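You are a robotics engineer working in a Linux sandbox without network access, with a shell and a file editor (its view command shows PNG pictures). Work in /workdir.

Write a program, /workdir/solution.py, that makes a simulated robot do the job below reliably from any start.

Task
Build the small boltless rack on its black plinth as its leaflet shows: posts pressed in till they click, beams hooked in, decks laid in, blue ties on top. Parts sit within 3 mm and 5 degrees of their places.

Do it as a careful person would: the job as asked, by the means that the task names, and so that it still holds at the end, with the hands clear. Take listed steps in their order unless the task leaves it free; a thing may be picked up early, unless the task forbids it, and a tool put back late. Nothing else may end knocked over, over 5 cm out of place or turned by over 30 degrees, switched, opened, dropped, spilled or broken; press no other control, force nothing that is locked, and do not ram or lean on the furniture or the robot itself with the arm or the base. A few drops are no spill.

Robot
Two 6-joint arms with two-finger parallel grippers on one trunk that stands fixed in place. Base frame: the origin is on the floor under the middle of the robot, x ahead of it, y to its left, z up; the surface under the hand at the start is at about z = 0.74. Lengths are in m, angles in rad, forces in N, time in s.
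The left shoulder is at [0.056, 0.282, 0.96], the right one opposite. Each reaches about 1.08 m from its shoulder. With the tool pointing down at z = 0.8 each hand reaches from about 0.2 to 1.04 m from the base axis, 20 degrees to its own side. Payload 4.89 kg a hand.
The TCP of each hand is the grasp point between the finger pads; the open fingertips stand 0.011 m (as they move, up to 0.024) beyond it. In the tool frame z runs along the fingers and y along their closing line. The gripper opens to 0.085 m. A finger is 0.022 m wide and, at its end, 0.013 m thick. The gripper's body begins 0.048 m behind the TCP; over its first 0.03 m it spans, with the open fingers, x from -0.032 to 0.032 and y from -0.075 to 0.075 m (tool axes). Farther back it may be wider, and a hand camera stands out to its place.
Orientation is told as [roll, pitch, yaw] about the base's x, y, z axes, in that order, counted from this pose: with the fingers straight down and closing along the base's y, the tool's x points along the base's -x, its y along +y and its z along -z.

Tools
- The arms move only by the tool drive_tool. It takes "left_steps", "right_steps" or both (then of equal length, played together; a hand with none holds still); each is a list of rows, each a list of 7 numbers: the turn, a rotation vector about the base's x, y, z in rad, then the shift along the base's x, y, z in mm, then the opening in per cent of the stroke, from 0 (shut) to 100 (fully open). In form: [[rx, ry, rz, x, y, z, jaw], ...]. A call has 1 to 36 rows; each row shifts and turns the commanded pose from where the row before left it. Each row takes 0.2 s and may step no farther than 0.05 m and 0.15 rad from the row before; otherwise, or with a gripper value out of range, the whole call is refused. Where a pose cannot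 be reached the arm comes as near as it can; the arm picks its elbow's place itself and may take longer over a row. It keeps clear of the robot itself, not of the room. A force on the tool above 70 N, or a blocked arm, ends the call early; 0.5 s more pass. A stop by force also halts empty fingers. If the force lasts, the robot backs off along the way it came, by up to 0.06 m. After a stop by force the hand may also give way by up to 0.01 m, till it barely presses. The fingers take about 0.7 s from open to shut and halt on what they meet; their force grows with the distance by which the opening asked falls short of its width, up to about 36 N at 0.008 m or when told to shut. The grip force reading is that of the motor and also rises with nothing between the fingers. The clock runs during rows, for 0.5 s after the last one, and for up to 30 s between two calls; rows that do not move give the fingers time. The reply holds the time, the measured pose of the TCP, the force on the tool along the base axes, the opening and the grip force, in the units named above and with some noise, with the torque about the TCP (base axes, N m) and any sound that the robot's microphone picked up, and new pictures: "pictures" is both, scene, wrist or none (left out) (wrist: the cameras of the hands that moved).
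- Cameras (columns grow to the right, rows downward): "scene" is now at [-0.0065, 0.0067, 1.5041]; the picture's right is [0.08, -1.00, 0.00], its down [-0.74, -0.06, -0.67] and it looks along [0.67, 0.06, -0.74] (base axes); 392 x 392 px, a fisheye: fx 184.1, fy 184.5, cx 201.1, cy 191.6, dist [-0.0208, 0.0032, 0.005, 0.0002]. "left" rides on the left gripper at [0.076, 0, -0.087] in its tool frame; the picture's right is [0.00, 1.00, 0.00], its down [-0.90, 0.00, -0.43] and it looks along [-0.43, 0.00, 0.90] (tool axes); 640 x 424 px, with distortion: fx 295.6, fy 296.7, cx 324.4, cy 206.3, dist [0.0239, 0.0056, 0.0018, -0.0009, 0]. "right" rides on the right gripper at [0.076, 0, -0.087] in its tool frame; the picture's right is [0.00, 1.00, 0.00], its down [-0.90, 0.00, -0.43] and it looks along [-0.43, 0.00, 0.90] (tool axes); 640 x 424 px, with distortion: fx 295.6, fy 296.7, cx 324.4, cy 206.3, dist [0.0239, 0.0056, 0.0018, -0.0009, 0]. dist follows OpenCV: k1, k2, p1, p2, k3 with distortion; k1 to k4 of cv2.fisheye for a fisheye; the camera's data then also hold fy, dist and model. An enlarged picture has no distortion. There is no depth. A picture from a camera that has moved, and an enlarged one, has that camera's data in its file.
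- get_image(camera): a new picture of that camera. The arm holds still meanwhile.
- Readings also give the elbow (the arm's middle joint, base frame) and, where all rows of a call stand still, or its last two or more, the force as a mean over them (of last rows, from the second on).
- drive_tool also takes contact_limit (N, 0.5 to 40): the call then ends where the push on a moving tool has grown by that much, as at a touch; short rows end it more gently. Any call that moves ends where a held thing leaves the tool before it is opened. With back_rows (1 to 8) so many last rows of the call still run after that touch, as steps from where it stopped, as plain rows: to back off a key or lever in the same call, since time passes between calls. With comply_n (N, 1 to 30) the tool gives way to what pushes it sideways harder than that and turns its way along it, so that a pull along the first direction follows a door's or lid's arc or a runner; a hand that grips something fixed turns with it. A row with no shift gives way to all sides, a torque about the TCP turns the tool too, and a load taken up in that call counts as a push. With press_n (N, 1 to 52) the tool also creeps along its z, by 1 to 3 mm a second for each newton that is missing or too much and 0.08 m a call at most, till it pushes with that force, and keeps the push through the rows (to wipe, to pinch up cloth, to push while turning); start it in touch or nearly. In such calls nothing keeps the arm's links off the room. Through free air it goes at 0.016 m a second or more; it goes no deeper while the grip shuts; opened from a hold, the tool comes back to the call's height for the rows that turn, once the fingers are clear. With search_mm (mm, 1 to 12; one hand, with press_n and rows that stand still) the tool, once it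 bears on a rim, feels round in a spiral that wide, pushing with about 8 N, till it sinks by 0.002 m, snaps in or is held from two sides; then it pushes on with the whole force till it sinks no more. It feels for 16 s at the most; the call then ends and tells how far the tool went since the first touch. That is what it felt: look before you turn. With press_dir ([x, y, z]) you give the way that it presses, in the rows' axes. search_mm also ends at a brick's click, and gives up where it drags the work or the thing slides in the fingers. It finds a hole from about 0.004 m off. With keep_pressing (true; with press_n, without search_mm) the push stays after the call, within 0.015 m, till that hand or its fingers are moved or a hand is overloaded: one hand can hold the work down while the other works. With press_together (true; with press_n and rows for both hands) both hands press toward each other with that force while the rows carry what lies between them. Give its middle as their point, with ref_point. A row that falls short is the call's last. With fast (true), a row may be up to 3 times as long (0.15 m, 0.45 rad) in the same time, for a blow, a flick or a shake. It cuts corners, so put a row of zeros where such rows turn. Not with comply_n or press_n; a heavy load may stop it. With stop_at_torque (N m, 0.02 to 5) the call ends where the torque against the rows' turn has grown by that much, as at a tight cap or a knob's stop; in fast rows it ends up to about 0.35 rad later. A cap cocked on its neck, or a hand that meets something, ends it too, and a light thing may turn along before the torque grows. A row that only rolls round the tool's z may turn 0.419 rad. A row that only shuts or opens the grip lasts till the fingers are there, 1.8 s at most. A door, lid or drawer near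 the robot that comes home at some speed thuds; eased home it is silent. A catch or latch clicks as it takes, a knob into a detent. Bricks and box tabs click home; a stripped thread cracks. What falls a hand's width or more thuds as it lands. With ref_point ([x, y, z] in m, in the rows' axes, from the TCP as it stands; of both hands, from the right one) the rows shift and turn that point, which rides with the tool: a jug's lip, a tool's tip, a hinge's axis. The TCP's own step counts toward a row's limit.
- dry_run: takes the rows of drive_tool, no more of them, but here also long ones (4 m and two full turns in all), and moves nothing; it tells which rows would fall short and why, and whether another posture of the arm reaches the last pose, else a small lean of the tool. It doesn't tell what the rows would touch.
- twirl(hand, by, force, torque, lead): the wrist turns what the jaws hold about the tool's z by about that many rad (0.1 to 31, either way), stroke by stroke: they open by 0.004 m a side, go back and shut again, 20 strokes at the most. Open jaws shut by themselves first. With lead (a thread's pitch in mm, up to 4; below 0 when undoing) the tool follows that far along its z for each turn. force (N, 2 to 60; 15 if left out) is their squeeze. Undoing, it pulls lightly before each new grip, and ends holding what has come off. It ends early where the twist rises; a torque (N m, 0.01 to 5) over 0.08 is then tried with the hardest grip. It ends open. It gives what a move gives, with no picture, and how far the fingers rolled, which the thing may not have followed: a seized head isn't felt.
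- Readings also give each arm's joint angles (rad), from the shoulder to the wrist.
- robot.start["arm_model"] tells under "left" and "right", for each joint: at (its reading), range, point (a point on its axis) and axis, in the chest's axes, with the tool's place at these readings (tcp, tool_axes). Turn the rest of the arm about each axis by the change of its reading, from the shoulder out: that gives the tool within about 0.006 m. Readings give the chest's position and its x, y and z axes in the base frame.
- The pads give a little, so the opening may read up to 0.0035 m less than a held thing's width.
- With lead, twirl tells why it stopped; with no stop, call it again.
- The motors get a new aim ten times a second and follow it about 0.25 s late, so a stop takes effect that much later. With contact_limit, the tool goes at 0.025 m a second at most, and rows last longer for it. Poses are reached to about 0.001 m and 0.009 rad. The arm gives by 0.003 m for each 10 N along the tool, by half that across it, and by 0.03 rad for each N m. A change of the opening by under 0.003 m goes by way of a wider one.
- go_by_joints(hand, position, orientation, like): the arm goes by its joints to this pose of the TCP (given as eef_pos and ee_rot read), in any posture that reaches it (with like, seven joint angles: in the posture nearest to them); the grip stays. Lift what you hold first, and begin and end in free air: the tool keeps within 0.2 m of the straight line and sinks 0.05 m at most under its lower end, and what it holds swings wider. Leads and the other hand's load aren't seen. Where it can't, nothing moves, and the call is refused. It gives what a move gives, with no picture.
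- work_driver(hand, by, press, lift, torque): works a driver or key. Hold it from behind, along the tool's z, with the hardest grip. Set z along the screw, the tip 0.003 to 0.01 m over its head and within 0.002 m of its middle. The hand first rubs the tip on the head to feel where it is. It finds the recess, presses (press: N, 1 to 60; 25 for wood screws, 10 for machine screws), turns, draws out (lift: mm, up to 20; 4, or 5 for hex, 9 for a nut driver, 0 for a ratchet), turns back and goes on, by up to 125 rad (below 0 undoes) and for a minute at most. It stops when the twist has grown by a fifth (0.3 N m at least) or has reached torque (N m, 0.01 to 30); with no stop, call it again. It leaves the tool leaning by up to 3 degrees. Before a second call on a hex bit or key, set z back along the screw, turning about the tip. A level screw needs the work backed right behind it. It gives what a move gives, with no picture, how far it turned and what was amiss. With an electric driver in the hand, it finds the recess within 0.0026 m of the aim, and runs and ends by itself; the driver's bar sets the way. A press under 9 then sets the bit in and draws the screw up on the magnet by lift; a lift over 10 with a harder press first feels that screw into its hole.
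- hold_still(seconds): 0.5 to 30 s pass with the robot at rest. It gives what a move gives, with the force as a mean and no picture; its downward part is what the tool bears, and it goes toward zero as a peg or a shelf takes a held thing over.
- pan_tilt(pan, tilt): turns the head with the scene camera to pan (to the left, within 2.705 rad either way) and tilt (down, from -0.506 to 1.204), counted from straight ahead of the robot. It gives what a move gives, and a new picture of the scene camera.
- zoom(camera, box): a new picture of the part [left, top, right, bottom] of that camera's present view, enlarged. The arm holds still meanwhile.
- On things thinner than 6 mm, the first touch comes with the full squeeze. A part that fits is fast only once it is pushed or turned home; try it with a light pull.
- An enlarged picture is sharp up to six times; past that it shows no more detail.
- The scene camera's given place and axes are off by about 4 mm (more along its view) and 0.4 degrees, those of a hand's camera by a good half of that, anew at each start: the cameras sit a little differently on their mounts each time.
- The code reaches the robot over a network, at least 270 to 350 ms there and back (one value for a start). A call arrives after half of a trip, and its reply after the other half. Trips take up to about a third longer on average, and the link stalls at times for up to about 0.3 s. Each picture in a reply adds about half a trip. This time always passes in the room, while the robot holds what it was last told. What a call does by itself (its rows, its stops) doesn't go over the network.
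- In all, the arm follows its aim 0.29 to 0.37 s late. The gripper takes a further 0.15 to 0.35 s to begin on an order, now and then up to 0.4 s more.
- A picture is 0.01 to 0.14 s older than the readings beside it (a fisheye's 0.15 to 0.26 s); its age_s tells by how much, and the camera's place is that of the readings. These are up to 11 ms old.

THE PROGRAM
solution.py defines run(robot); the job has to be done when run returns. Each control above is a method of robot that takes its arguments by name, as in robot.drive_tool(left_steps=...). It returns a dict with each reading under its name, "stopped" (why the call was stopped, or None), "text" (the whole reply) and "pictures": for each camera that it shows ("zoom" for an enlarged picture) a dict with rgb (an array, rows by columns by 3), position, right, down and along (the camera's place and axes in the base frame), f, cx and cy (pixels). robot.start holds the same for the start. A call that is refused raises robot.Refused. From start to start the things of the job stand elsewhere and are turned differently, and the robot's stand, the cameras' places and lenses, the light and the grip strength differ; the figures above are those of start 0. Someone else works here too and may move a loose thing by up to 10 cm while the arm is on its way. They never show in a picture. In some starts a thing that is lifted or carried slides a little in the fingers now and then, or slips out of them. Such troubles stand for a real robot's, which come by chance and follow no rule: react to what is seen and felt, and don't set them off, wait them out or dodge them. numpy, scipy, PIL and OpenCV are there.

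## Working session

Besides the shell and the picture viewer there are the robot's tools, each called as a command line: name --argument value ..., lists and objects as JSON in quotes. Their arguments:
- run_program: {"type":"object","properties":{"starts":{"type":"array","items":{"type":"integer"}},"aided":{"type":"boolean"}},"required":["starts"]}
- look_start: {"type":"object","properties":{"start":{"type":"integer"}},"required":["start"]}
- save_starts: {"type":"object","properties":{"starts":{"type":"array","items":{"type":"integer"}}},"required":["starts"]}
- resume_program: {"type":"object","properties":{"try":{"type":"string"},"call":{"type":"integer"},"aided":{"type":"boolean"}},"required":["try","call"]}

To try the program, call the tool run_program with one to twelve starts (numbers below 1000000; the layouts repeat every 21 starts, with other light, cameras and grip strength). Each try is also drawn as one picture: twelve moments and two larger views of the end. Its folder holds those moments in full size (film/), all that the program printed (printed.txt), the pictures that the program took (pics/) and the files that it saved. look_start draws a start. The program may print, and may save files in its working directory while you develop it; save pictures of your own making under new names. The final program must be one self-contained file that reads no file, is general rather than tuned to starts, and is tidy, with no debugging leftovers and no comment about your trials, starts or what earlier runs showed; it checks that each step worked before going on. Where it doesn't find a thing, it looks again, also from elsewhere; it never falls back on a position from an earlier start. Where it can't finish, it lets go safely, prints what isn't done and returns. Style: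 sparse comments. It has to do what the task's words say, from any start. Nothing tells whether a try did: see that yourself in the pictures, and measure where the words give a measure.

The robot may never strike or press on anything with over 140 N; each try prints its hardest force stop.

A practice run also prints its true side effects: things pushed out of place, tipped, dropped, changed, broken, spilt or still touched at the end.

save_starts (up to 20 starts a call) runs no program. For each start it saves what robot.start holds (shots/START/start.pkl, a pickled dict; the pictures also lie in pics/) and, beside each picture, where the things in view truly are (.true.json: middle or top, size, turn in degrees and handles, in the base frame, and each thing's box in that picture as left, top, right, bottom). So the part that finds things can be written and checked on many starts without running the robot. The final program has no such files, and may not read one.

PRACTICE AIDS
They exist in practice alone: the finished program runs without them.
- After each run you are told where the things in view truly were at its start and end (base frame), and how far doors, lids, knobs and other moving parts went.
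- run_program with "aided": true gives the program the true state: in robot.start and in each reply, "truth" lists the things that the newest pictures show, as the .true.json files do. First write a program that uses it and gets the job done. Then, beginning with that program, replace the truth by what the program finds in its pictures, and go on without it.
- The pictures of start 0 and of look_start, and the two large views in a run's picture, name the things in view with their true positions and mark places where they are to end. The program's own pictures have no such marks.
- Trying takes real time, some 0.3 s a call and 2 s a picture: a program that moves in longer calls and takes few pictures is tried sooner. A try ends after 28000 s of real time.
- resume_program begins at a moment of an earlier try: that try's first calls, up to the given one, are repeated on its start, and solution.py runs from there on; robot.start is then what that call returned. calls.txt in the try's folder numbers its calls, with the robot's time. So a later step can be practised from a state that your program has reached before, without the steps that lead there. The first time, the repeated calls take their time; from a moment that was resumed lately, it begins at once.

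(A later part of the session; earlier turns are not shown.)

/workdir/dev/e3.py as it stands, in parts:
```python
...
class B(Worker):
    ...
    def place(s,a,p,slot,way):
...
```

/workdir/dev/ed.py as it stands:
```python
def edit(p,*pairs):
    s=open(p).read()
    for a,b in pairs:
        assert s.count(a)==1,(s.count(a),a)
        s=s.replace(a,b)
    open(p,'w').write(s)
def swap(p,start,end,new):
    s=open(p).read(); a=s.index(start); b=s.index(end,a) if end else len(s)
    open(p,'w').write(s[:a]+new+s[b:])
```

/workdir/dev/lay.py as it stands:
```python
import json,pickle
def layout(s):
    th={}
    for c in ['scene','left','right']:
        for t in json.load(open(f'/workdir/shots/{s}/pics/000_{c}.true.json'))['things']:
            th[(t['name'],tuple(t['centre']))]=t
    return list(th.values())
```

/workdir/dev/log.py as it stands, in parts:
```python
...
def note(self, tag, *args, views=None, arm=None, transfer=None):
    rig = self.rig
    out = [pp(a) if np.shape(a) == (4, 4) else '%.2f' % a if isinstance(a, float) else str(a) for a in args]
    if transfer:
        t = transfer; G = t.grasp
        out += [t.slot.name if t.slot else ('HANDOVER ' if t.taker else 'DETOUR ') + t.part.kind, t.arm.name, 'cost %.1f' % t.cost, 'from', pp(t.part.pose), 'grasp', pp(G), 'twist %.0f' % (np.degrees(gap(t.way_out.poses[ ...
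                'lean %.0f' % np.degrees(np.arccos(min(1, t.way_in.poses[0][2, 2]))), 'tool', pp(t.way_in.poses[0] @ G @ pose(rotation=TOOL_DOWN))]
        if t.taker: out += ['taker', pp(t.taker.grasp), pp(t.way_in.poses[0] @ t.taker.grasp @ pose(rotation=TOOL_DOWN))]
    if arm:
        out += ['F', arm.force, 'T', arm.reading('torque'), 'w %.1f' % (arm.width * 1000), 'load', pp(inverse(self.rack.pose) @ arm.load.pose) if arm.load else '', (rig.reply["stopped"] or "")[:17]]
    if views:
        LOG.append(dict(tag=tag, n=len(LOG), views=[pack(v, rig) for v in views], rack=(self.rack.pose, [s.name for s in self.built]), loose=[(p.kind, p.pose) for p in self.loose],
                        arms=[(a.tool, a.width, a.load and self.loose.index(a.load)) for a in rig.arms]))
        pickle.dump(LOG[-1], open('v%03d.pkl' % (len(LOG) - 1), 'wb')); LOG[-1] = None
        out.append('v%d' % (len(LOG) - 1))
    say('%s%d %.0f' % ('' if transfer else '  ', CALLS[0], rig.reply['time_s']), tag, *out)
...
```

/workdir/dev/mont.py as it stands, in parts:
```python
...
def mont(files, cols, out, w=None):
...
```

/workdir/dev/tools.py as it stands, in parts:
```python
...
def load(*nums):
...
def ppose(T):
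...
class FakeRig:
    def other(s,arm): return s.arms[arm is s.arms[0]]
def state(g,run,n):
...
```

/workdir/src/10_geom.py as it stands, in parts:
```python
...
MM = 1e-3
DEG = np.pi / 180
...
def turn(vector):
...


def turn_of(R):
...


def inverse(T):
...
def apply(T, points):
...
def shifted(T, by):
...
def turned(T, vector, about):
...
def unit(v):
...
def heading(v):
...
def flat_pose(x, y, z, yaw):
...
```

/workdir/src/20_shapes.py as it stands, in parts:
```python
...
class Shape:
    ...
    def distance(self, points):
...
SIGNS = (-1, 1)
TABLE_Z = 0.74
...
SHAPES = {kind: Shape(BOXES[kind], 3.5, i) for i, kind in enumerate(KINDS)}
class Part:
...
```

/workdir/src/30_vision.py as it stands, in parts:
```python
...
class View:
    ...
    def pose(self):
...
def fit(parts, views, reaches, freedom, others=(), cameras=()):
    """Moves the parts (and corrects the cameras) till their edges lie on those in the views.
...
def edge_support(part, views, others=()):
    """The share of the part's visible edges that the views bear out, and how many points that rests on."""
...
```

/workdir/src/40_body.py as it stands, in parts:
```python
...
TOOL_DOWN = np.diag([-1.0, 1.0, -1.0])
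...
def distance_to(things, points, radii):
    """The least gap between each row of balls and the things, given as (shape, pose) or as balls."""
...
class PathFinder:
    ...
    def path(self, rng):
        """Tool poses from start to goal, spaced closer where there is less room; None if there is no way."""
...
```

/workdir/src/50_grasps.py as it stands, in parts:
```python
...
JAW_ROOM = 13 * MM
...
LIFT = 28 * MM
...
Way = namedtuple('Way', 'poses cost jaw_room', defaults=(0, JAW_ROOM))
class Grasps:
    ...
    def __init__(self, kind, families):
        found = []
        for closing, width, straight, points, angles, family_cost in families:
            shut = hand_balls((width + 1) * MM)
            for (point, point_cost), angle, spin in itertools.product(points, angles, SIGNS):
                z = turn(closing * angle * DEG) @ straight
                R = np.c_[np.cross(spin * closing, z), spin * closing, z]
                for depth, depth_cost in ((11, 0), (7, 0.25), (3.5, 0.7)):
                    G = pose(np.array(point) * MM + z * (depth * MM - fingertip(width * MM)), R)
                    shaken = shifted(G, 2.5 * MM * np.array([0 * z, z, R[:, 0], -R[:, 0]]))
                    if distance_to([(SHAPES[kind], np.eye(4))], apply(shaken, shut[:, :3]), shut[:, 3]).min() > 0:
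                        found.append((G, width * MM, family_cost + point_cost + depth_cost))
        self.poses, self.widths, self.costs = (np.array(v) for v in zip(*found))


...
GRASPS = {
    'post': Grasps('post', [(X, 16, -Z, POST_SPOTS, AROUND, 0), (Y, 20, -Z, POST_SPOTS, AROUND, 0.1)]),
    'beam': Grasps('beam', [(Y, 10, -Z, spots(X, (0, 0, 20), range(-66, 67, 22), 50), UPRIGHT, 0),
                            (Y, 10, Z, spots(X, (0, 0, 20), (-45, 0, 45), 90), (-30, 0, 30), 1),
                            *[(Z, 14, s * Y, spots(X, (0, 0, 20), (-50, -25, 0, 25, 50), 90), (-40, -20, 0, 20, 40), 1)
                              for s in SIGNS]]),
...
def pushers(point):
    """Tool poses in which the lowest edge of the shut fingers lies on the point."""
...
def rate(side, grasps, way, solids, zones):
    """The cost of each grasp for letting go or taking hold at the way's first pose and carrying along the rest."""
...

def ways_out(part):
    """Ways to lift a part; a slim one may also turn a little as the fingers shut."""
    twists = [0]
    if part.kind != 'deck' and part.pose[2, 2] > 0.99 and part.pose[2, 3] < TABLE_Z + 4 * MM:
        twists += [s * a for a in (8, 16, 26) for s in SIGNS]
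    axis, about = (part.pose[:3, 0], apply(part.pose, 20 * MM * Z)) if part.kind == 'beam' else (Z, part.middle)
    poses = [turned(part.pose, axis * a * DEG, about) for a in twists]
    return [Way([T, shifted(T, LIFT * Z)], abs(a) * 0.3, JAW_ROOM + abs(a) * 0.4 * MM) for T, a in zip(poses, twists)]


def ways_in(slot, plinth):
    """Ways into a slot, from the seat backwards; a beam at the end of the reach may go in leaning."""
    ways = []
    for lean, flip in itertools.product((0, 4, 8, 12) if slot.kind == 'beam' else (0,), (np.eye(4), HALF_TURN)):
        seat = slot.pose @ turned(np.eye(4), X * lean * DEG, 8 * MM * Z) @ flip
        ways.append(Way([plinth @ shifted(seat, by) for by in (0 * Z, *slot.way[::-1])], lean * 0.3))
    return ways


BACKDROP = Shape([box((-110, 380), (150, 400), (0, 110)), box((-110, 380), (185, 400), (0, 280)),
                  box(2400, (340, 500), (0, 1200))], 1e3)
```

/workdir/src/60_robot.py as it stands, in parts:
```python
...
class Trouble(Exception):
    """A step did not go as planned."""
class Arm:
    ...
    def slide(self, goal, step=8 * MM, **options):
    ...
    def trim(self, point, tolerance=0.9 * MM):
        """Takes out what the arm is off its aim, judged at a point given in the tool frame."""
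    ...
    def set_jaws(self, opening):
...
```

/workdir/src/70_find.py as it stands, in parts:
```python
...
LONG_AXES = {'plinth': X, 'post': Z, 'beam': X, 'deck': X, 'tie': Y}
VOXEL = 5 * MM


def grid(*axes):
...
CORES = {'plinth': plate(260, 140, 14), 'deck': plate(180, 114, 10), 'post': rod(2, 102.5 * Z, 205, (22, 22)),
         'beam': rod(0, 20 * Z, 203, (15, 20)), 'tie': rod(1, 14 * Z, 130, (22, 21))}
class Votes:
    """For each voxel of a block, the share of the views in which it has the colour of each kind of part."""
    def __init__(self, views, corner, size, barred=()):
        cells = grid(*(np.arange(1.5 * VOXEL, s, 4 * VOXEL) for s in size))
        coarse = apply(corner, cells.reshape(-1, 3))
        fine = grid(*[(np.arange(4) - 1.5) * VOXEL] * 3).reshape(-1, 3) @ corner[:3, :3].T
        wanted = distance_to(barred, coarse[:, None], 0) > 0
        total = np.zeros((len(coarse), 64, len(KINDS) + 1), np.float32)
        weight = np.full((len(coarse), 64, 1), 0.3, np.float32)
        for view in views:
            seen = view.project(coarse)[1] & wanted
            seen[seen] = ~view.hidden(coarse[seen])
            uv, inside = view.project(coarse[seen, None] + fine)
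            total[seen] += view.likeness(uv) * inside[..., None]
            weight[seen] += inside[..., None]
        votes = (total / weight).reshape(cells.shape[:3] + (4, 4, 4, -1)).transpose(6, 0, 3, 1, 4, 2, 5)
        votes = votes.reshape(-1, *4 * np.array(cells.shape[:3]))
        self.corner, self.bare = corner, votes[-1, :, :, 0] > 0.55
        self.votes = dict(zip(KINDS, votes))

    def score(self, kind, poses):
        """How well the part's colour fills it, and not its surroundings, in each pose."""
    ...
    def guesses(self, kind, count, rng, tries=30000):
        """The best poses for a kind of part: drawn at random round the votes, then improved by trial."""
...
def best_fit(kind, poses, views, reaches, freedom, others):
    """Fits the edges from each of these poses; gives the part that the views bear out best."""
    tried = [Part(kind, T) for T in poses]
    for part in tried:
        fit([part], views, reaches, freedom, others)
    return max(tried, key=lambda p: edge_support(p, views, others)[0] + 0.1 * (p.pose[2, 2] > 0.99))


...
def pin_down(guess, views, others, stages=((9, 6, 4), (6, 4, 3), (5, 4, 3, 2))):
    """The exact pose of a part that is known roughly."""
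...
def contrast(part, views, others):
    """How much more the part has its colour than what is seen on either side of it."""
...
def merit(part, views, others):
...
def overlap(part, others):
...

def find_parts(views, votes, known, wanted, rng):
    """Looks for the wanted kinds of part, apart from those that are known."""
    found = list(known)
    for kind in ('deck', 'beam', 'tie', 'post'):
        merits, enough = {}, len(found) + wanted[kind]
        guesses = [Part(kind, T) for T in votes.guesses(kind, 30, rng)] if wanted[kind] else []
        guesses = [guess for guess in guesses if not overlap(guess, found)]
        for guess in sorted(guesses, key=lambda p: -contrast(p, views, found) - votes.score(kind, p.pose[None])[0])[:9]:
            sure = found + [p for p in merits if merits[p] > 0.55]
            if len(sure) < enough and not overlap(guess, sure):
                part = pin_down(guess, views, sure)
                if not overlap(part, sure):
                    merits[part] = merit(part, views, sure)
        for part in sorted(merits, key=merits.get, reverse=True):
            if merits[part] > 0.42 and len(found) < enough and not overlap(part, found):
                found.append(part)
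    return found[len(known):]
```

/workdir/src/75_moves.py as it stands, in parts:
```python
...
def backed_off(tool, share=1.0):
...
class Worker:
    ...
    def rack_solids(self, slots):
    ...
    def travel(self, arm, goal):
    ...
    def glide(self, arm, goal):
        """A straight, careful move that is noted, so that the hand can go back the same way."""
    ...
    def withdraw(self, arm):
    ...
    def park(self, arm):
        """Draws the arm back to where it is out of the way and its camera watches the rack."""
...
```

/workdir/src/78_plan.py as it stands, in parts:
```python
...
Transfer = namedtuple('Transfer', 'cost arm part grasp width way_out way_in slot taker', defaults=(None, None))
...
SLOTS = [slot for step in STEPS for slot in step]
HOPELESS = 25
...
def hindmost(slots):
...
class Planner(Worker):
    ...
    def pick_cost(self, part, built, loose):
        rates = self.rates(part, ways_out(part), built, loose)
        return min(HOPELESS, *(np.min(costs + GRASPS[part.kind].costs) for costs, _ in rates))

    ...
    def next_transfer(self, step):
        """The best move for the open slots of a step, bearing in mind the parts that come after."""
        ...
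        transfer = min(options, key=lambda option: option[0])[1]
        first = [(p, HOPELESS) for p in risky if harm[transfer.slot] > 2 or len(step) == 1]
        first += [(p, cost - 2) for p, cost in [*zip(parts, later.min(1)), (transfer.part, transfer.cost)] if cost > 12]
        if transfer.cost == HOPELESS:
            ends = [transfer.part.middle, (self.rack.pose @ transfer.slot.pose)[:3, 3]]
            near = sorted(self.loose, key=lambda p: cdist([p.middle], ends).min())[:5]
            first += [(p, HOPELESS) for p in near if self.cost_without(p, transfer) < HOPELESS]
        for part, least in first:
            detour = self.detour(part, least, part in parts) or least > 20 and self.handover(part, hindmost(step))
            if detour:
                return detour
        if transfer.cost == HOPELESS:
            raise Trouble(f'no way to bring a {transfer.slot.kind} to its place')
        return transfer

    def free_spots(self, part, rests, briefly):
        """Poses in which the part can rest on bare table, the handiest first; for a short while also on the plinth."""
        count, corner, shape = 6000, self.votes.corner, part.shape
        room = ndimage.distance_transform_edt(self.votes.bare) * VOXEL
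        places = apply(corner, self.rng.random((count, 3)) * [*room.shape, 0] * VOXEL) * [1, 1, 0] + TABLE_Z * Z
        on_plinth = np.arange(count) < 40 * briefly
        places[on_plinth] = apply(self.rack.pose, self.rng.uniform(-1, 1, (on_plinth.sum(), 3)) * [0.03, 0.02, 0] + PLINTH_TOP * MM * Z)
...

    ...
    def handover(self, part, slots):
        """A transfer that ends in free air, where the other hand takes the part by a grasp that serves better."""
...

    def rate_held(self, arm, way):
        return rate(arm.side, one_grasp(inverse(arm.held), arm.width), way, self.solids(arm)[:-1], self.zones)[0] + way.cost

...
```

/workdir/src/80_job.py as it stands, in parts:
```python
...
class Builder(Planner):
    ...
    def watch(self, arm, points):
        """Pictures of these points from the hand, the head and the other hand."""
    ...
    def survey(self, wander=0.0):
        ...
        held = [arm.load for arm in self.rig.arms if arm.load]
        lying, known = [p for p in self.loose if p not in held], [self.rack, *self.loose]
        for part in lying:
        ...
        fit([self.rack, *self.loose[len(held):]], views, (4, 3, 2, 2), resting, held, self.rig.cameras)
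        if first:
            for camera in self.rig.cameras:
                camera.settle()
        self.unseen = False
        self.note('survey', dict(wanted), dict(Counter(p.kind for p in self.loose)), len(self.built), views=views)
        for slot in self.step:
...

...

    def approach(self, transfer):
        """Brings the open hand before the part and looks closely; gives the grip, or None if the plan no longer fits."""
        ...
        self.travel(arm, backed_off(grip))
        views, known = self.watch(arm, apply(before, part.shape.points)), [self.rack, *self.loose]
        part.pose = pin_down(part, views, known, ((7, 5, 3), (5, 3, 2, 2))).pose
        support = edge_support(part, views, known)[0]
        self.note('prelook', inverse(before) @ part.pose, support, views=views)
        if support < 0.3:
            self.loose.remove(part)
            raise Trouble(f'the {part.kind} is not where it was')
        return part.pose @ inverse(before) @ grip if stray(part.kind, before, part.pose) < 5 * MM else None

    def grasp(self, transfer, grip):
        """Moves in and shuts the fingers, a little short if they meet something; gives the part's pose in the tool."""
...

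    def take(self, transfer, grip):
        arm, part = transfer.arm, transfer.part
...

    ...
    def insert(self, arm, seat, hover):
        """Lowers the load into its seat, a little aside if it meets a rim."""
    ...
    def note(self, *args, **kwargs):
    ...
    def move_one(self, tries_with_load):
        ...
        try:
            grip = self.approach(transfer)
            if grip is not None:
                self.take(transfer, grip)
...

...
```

View /workdir/dev/m.png

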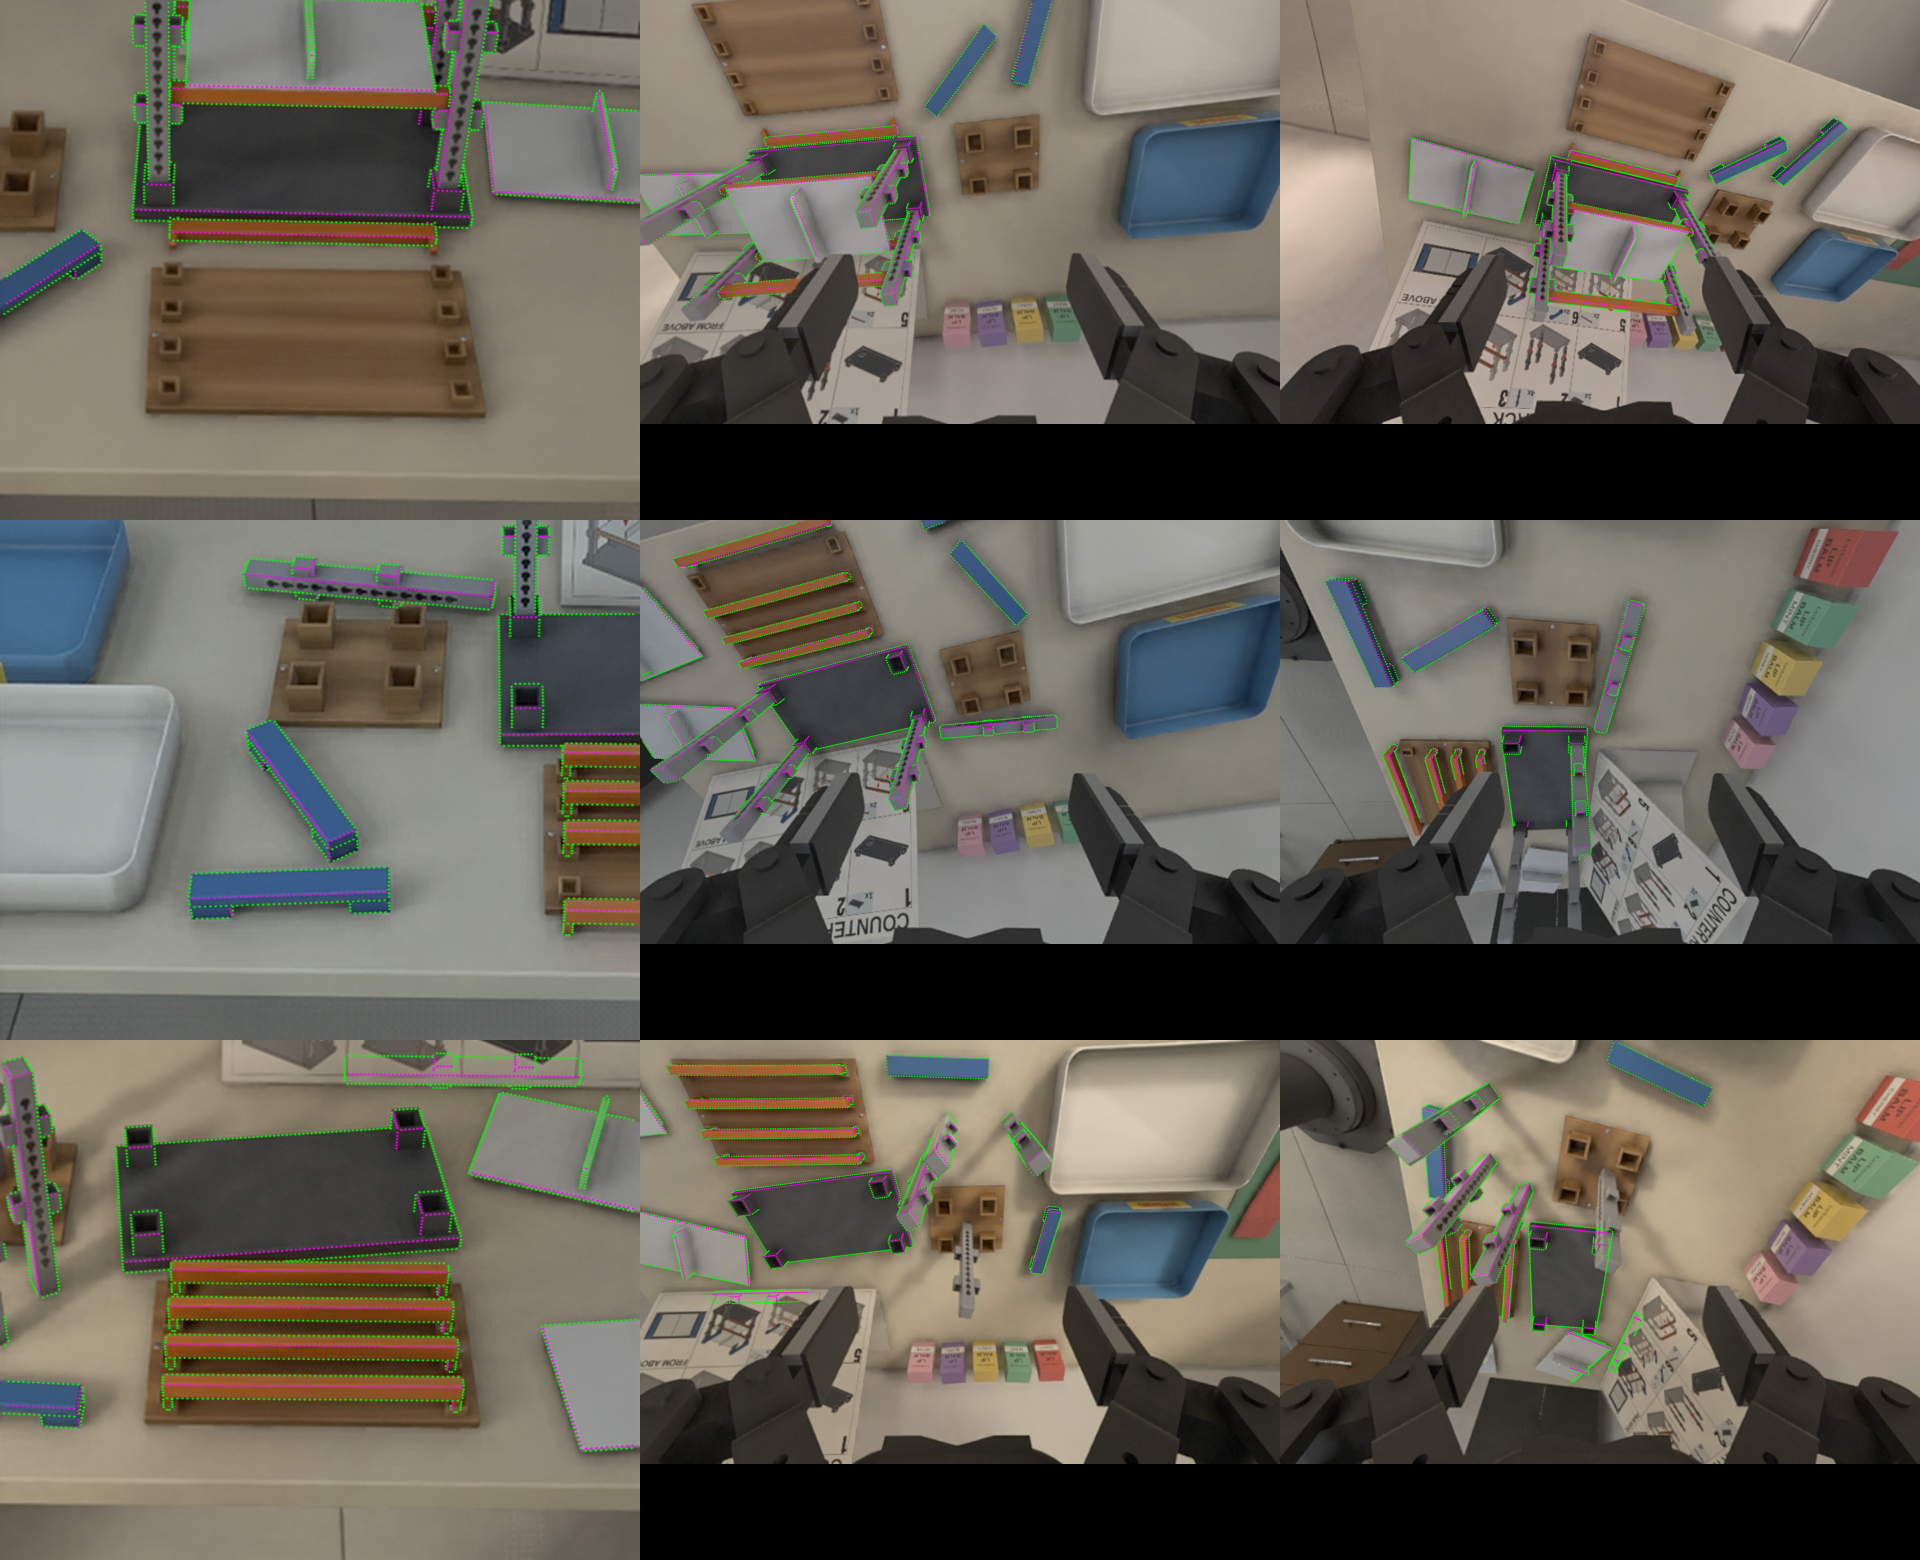

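```bash
cd /workdir/dev; cat > q4.py <<'E'
from tools import *
g=load(); globals().update(g)
b,V=state(g,sys.argv[1],int(sys.argv[2])); kind=sys.argv[3]
votes=Votes(V,b.rack.pose@pose((-0.54,-0.42,2*MM)),(1.06,0.78,0.24),[(BACKDROP,b.rack.pose)])
found=[b.rack]+[p for p in b.loose if p.kind!=kind]
for p in b.loose:
    if p.kind==kind: print('kept',ppose(p.pose),'%.2f %.2f'%(edge_support(p,V,[b.rack,*b.loose])[0],contrast(p,V,found)))
rng=np.random.default_rng(1)
G=[Part(kind,T) for T in votes.guesses(kind,30,rng)]
G=[q for q in G if not overlap(q,found)]
for q in sorted(G,key=lambda p:-contrast(p,V,found)-votes.score(kind,p.pose[None])[0])[:12]:
    r=pin_down(q,V,found)
    print(np.round(q.middle*1000),'%.2f c%.2f v%.2f'%(q.pose[2,2],contrast(q,V,found),votes.score(kind,q.pose[None])[0]),'->',ppose(r.pose),'s%.2f c%.2f'%(edge_support(r,V,found)[0],contrast(r,V,found)))
E
python3 q4.py 023_start31 0 post;  python3 q4.py 023_start30 42 beam | head -4
```

```text
kept [777.42 163.12 740.43] [  0.    -0.   -64.66] 0.47 0.55
kept [723.36 285.73 739.98] [   0.     0.  -138.3] 0.45 0.44
kept [721.62 195.09 740.56] [ -0.     0.   127.94] 0.45 0.49
kept [1034.9   -71.75  757.04] [89.82 69.29 -0.83] 0.41 0.31
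[891. 227. 866.] 1.00 c0.59 v0.61 -> [894.51 217.93 747.89] [  -0.    0. -105.] s0.49 c0.62
[772. 163. 854.] 1.00 c0.56 v0.55 -> [777.46 163.12 740.16] [ -0.     0.   115.38] s0.45 c0.55
[718. 290. 849.] 1.00 c0.50 v0.57 -> [723.32 285.73 740.09] [-0.   -0.   41.64] s0.43 c0.43
[1043. -212.  754.] 0.11 c0.38 v0.62 -> [1038.05 -110.64  754.08] [107.54  89.6   16.95] s0.36 c0.31
[717. 197. 845.] 1.00 c0.43 v0.50 -> [721.61 195.08 740.56] [ -0.     0.   127.94] s0.45 c0.49
[1034. -169.  766.] 0.24 c0.35 v0.54 -> [1038.63 -273.32  748.21] [  2.78 -79.1  -89.  ] s0.26 c0.36
[1027. -216.  772.] 0.29 c0.37 v0.51 -> [1028.02 -133.56  777.55] [103.46  47.13  13.02] s0.25 c0.40
[1027. -265.  770.] 0.26 c0.37 v0.50 -> [1037.15 -176.61  751.19] [ 57.11  73.56 -36.03] s0.26 c0.38
[709. 345. 770.] 0.18 c0.44 v0.42 -> [816.06 351.44 759.89] [ 86.58 -49.17 -86.53] s0.18 c0.39
[554. 272. 925.] 0.48 c0.33 v0.48 -> [478.82 249.56 957.83] [159.37  61.92 170.07] s0.14 c0.04
[1032. -281.  760.] -0.00 c0.31 v0.49 -> [1036.65 -177.66  754.57] [88.81 84.33 -1.94] s0.38 c0.32
[1048. -291.  752.] -0.05 c0.29 v0.51 -> [1031.93 -183.1   755.24] [-80.64 -79.5  175.36] s0.23 c0.35
kept [839.05 -85.62 747.45] [-94.94   0.02  88.99] 0.74 0.88
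[815. -87. 745.] 1.00 c0.88 v0.62 -> [839.   -85.62 747.58] [ 95.13   0.02 -90.96] s0.74 c0.88
[931. -94. 932.] 0.98 c0.71 v0.53 -> [ 952.85 -104.42  906.95] [  5.56  -0.45 -91.15] s0.43 c0.00
[813. -42. 753.] 0.98 c0.56 v0.29 -> [839.28 -68.91 747.45] [ 94.7    0.13 -90.94] s0.63 c0.80
```

```bash
cd /workdir; python3 - <<'E'
import sys; sys.path.insert(0,'dev')
from ed import *
p='src/70_find.py'
swap(p,'def find_parts(',None,'''def best_parts(merits, least, count, others):
    """Up to so many of the parts with more than the least merit, none of them in another's place."""
    chosen = []
    for part in sorted(merits, key=merits.get, reverse=True):
        if merits[part] > least and len(chosen) < count and not overlap(part, others + chosen):
            chosen.append(part)
    return chosen


def find_parts(views, votes, fixed, earlier, wanted, rng):
    """Looks for the wanted parts: first where they were seen earlier, then anywhere."""
    merits = {}
    for part in earlier:
        fit([part], views, (4, 3, 2), resting, fixed + earlier)
        merits[part] = merit(part, views, fixed + earlier) if edge_support(part, views, fixed + earlier)[1] > 60 else 0.5
    found = best_parts(merits, SURE, len(earlier), fixed)
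    for kind in ('deck', 'beam', 'tie', 'post'):
        found = [p for p in found if p.kind != kind]
        rivals, others = {p: m for p, m in merits.items() if p.kind == kind}, fixed + found
        sure, guesses = best_parts(rivals, SURE, wanted[kind], others), []
        for turn_number in range(27):
            if len(sure) == wanted[kind]:
                break
            if turn_number % 9 == 0:
                guesses = [Part(kind, T) for T in votes.guesses(kind, 30, rng)]
                guesses.sort(key=lambda p: contrast(p, views, others) + votes.score(kind, p.pose[None])[0])
            guesses = [guess for guess in guesses if not overlap(guess, others + sure)]
            if guesses:
                part = pin_down(guesses.pop(), views, others + sure)
                rivals[part] = merit(part, views, others + sure)
                sure = best_parts(rivals, SURE, wanted[kind], others)
        found += best_parts(rivals, LIKELY, wanted[kind], others)
    return found
''')
edit(p,('''VOXEL = 5 * MM
''','''VOXEL = 5 * MM
LIKELY, SURE = 0.42, 0.6
'''),
('''    return max(tried, key=lambda p: edge_support(p, views, others)[0] + 0.1 * (p.pose[2, 2] > 0.99))
''','''    solids = [p.solid for p in others]
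    sunk = distance_to(solids, apply(np.array([p.pose for p in tried]), SHAPES[kind].points), 0) < -3 * MM
    scores = [edge_support(p, views, others)[0] + 0.1 * (p.pose[2, 2] > 0.99) for p in tried]
    return tried[np.argmax(scores - 0.1 * sunk)]
'''))
p='src/80_job.py'
swap(p,"        lying, known = [p","        if first:\n",'''        wanted = Counter(s.kind for s in SLOTS if s not in self.built) - Counter(p.kind for p in held)
        self.votes = Votes(views, self.rack.pose @ pose((-0.54, -0.42, 2 * MM)), (1.06, 0.78, 0.24), [(BACKDROP, self.rack.pose)])
        found = find_parts(views, self.votes, [self.rack, *held], [p for p in self.loose if p not in held], wanted, self.rng)
        fit([self.rack, *found], views, (4, 3, 2, 2), resting, held, self.rig.cameras)
        self.loose = held + found
''')
edit(p,("self.note('survey', dict(wanted), dict(Counter(p.kind for p in self.loose)), len(self.built), views=views)",
"self.note('survey', len(self.built), *['%s %.2f' % (p.kind[0], merit(p, views, [self.rack, *self.loose])) for p in found], views=views)"),
('''    def take(self''','''    def pull(self, transfer):
        """Drags a part over the table under the shut fingertips."""
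        arm, part = transfer.arm, transfer.part
        touch, shift = part.pose @ transfer.grasp, (transfer.way_in.poses[0] - part.pose)[:3, 3]
        self.park(self.rig.other(arm))
        arm.set_jaws(0)
        self.travel(arm, backed_off(touch))
        self.glide(arm, shifted(touch, 8 * MM * Z))
        arm.trim(0 * Z)
        if arm.slide(shifted(touch, -7 * MM * Z), 2 * MM, contact_limit=3, still=1):
            start = arm.tool
            arm.slide(shifted(arm.aim, -1.5 * MM * Z), still=1)
            self.note('pressed', arm=arm)
            arm.slide(shifted(arm.aim, shift), 4 * MM, contact_limit=10, still=1)
            self.note('pulled', arm=arm)
            part.pose, part.shunned = shifted(part.pose, (arm.tool - start)[:3, 3] * [1, 1, 0]), 0.0
        arm.trail = [backed_off(arm.aim), shifted(arm.aim, 5 * MM * Z)]
        self.withdraw(arm)
        self.relocate(arm, part)

    def take(self'''),
('''        views, known = self.watch(arm, apply(before, part.shape.points)), [self.rack, *self.loose]
        part.pose = pin_down(part, views, known, ((7, 5, 3), (5, 3, 2, 2))).pose
        support = edge_support(part, views, known)[0]
        self.note('prelook', inverse(before) @ part.pose, support, views=views)
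        if support < 0.3:
            self.loose.remove(part)
            raise Trouble(f'the {part.kind} is not where it was')
''','''        self.relocate(arm, part)
'''),
('''    def approach(self''','''    def relocate(self, arm, part):
        before = part.pose
        views, known = self.watch(arm, apply(part.pose, part.shape.points)), [self.rack, *self.loose]
        part.pose = pin_down(part, views, known, ((7, 5, 3), (5, 3, 2, 2))).pose
        self.note('prelook', inverse(before) @ part.pose, edge_support(part, views, known)[0], merit(part, views, known), views=views)
        if edge_support(part, views, known)[0] < 0.3:
            self.loose.remove(part)
            raise Trouble(f'the {part.kind} is not where it was')

    def approach(self'''),
('''        try:
            grip = self.approach''','''        if not transfer.width:
            return self.pull(transfer)
        try:
            grip = self.approach'''))
p='src/50_grasps.py'
edit(p,("((11, 0), (7, 0.25), (3.5, 0.7))","((11, 0), (7, 0.25), (3.5, 0.7), (0, 2))"))
swap(p,'def ways_out(','def ways_in(','''def ways_out(part):
    """Ways to lift a part; one that is not in a holder may also turn or roll a little as the fingers shut."""
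    upright, along = part.pose[2, 2] > 0.99, part.pose[:3, :3] @ LONG_AXES[part.kind]
    if upright:
        axes = [along if part.kind == 'beam' else Z] * int(part.pose[2, 3] < TABLE_Z + 4 * MM)
    else:
        axes = [along, Z]
    twists = [(Z, 0)] + [(axis, s * a) for a in (8, 16, 26) for axis in axes for s in SIGNS if part.kind != 'deck']
    about = apply(part.pose, CORES[part.kind][0].mean(0))
    poses = [turned(part.pose, axis * a * DEG, about) for axis, a in twists]
    return [Way([T, shifted(T, LIFT * Z)], abs(a) * 0.3, JAW_ROOM + abs(a) * 0.4 * MM) for T, (_, a) in zip(poses, twists)]


''')
p='src/78_plan.py'
edit(p,("costs + GRASPS[part.kind].costs) for","costs + GRASPS[part.kind].costs + part.shunned) for"),
('''            detour = self.detour(part, least, part in parts) or least > 20 and self.handover(part, hindmost(step))
''','''            if self.pick_cost(part, self.built, self.loose) > 14:
                detour = self.drag(part)
            else:
                detour = self.detour(part, least, part in parts) or least > 20 and self.handover(part, hindmost(step))
'''),
('''    def rate_held(''','''    def drag(self, part):
        """A pull over the table, with the shut fingertips, that brings a part to where it can be gripped."""
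        others = self.rack_solids(self.built) + [p.solid for p in self.loose if p is not part]
        line, along = apply(part.pose, CORES[part.kind][0]), heading(part.pose[:3, :3] @ LONG_AXES[part.kind])
        bare, options = self.votes.bare.astype(float), []
        for angle, length in itertools.product(np.arange(0, 360, 30) * DEG, (0.02, 0.04, 0.07, 0.11, 0.16)):
            shift = length * turn((along + angle) * Z)[:, 0]
            swept = line + np.linspace(0, 1, 9)[:, None, None] * shift
            fresh = swept[part.shape.distance(apply(inverse(part.pose), swept)) > 12 * MM]
            under = ndimage.map_coordinates(bare, apply(inverse(self.votes.corner), fresh).T[:2] / VOXEL, order=1)
            if distance_to(others, swept, 0).min() > min(distance_to(others, line, 0), 8 * MM) - 2 * MM:
                moved = Part(part.kind, shifted(part.pose, shift))
                rest = [p for p in self.loose if p is not part]
                options.append((self.pick_cost(moved, self.built, rest) + 15 * length + 12 * (1 - under).mean(), shift))
        fingertips, best = pushers(0 * Z), None
        for (cost, shift), point in itertools.product(sorted(options, key=lambda option: option[0])[:6], line[1::2]):
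            top = next(p for p in point + np.outer(np.arange(0, 0.1, MM), Z)
                       if part.shape.distance(apply(inverse(part.pose), p)) > 0)
            course = [flat_pose(*(top + share * shift), along) for share in np.linspace(0, 1, 6)]
            for arm in self.rig.arms:
                costs = sum(rate(arm.side, fingertips, Way(poses, 0, 0), others, self.zones) for poses in (course, course[::-1]))
                total = cost + costs.min() / 2 + 25 * np.linalg.norm(point - part.middle - 0.02 * unit(shift))
                if total < (best.cost if best else HOPELESS):
                    touch = inverse(part.pose) @ course[0] @ fingertips.poses[costs.argmin()]
                    best = Transfer(total, arm, part, touch, 0, None, Way([shifted(part.pose, shift)]))
        return best

    def rate_held('''))
edit('dev/log.py',("('HANDOVER ' if t.taker else 'DETOUR ')","('HANDOVER ' if t.taker else 'DETOUR ' if t.width else 'DRAG ')"))
E
grep -n "LONG_AXES =" src/*; dev/mk.sh dev/log.py; cd dev; cat > q5.py <<'E'
from tools import *
g=load(); globals().update(g)
def pp(T): return '[%s|%s]' % (' '.join('%.0f' % v for v in T[:3, 3] * 1000), ' '.join('%.0f' % v for v in np.degrees(turn_of(T[:3, :3]))))
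for a in sys.argv[1:]:
    run,n=a.split(':'); b,V=state(g,run,int(n)); t0=time.time()
    b.votes=Votes(V,b.rack.pose@pose((-0.54,-0.42,2*MM)),(1.06,0.78,0.24),[(BACKDROP,b.rack.pose)])
    wanted=Counter(s.kind for s in SLOTS if s not in b.built)
    b.loose=find_parts(V,b.votes,[b.rack],[],wanted,b.rng)
    print(a,'%.0fs'%(time.time()-t0),*['%s %.2f'%(p.kind[0],merit(p,V,[b.rack,*b.loose])) for p in b.loose],[pp(p.pose) for p in b.loose if p.pose[2,2]<0.99]); t0=time.time()
    try:
        t=b.next_transfer([s for s in b.step if s not in b.built])
        print('  %.0fs'%(time.time()-t0),t.slot.name if t.slot else 'HANDOVER' if t.taker else 'DETOUR' if t.width else 'DRAG',t.arm.name,'%.1f'%t.cost,pp(t.part.pose),'grasp',pp(t.grasp),'twist',t.way_out and t.way_out.cost/0.3,'to',pp(t.way_in.poses[0]),'tool',pp(t.part.pose@t.grasp@pose(rotation=TOOL_DOWN)))
    except Trouble as e: print('  ',e)
E
python3 q5.py 023_start30:42 023_start34:15 023_start31:0
```

```text
src/70_find.py:5:LONG_AXES = {'plinth': X, 'post': Z, 'beam': X, 'deck': X, 'tie': Y}
1967 solution.py
023_start30:42 11s d 0.87 b 0.93 t 0.86 t 0.82 ['[799 -85 745|-66 67 -72]']
  29s DRAG left 9.0 [799 -85 745|-66 67 -72] grasp [19 -30 13|-49 0 -0] twist None to [763 -145 745|-66 67 -72] tool [810 -105 776|-35 -35 84]
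023_start34:15 21s d 0.83 d 0.80 b 0.82 b 0.78 b 0.78 b 0.76 t 0.81 t 0.74 p 0.72 ['[959 19 758|-73 -70 -78]']
  1s near left post left 4.5 [959 19 758|-73 -70 -78] grasp [18 0 198|156 0 -90] twist 8.0 to [817 -8 756|0 -0 91] tool [984 216 775|-26 21 79]
023_start31:0 51s d 0.79 d 0.59 b 0.81 b 0.76 b 0.74 b 0.73 t 0.71 t 0.82 p 0.70 p 0.67 p 0.64 p 0.63 []
  6s far right post right 0.1 [722 195 741|0 -0 -52] grasp [0 -3 201|-119 119 16] twist 0.0 to [938 -119 756|-0 0 -83] tool [719 193 942|5 -14 38]/workdir/src/78_plan.py:191: RuntimeWarning: Mean of empty slice.
  options.append((self.pick_cost(moved, self.built, rest) + 15 * length + 12 * (1 - under).mean(), shift))
numpy/_core/_methods.py:144: RuntimeWarning: invalid value encountered in scalar divide
  ret = ret.dtype.type(ret / rcount)
```

```bash
cd /workdir; python3 - <<'E'
import sys; sys.path.insert(0,'dev')
from ed import *
edit('src/70_find.py',("self.corner, self.bare = corner, votes[-1, :, :, 0] > 0.55","self.corner, self.table = corner, votes[-1, :, :, 0]"))
edit('src/78_plan.py',("ndimage.distance_transform_edt(self.votes.bare)","ndimage.distance_transform_edt(self.votes.table > 0.55)"))
E
cd dev; cat > q6.py <<'E'
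from tools import *
g=load(); globals().update(g)
ims=[]
for a in sys.argv[1:]:
    run,n=a.split(':'); b,V=state(g,run,int(n))
    v=Votes(V,b.rack.pose@pose((-0.54,-0.42,2*MM)),(1.06,0.78,0.02),[(BACKDROP,b.rack.pose)])
    t=v.table.T[::-1]; im=cv2.applyColorMap((t*255).astype(np.uint8),cv2.COLORMAP_VIRIDIS); im[t<0.15]=(0,0,160)
    ims.append(cv2.resize(im,None,fx=3,fy=3,interpolation=cv2.INTER_NEAREST))
mont(ims,3,'m.png')
E
python3 q6.py 023_start30:42 023_start34:15 023_start31:0 023_start33:0 021_start28:6 021_start23:60
```

```text
(no output)
```

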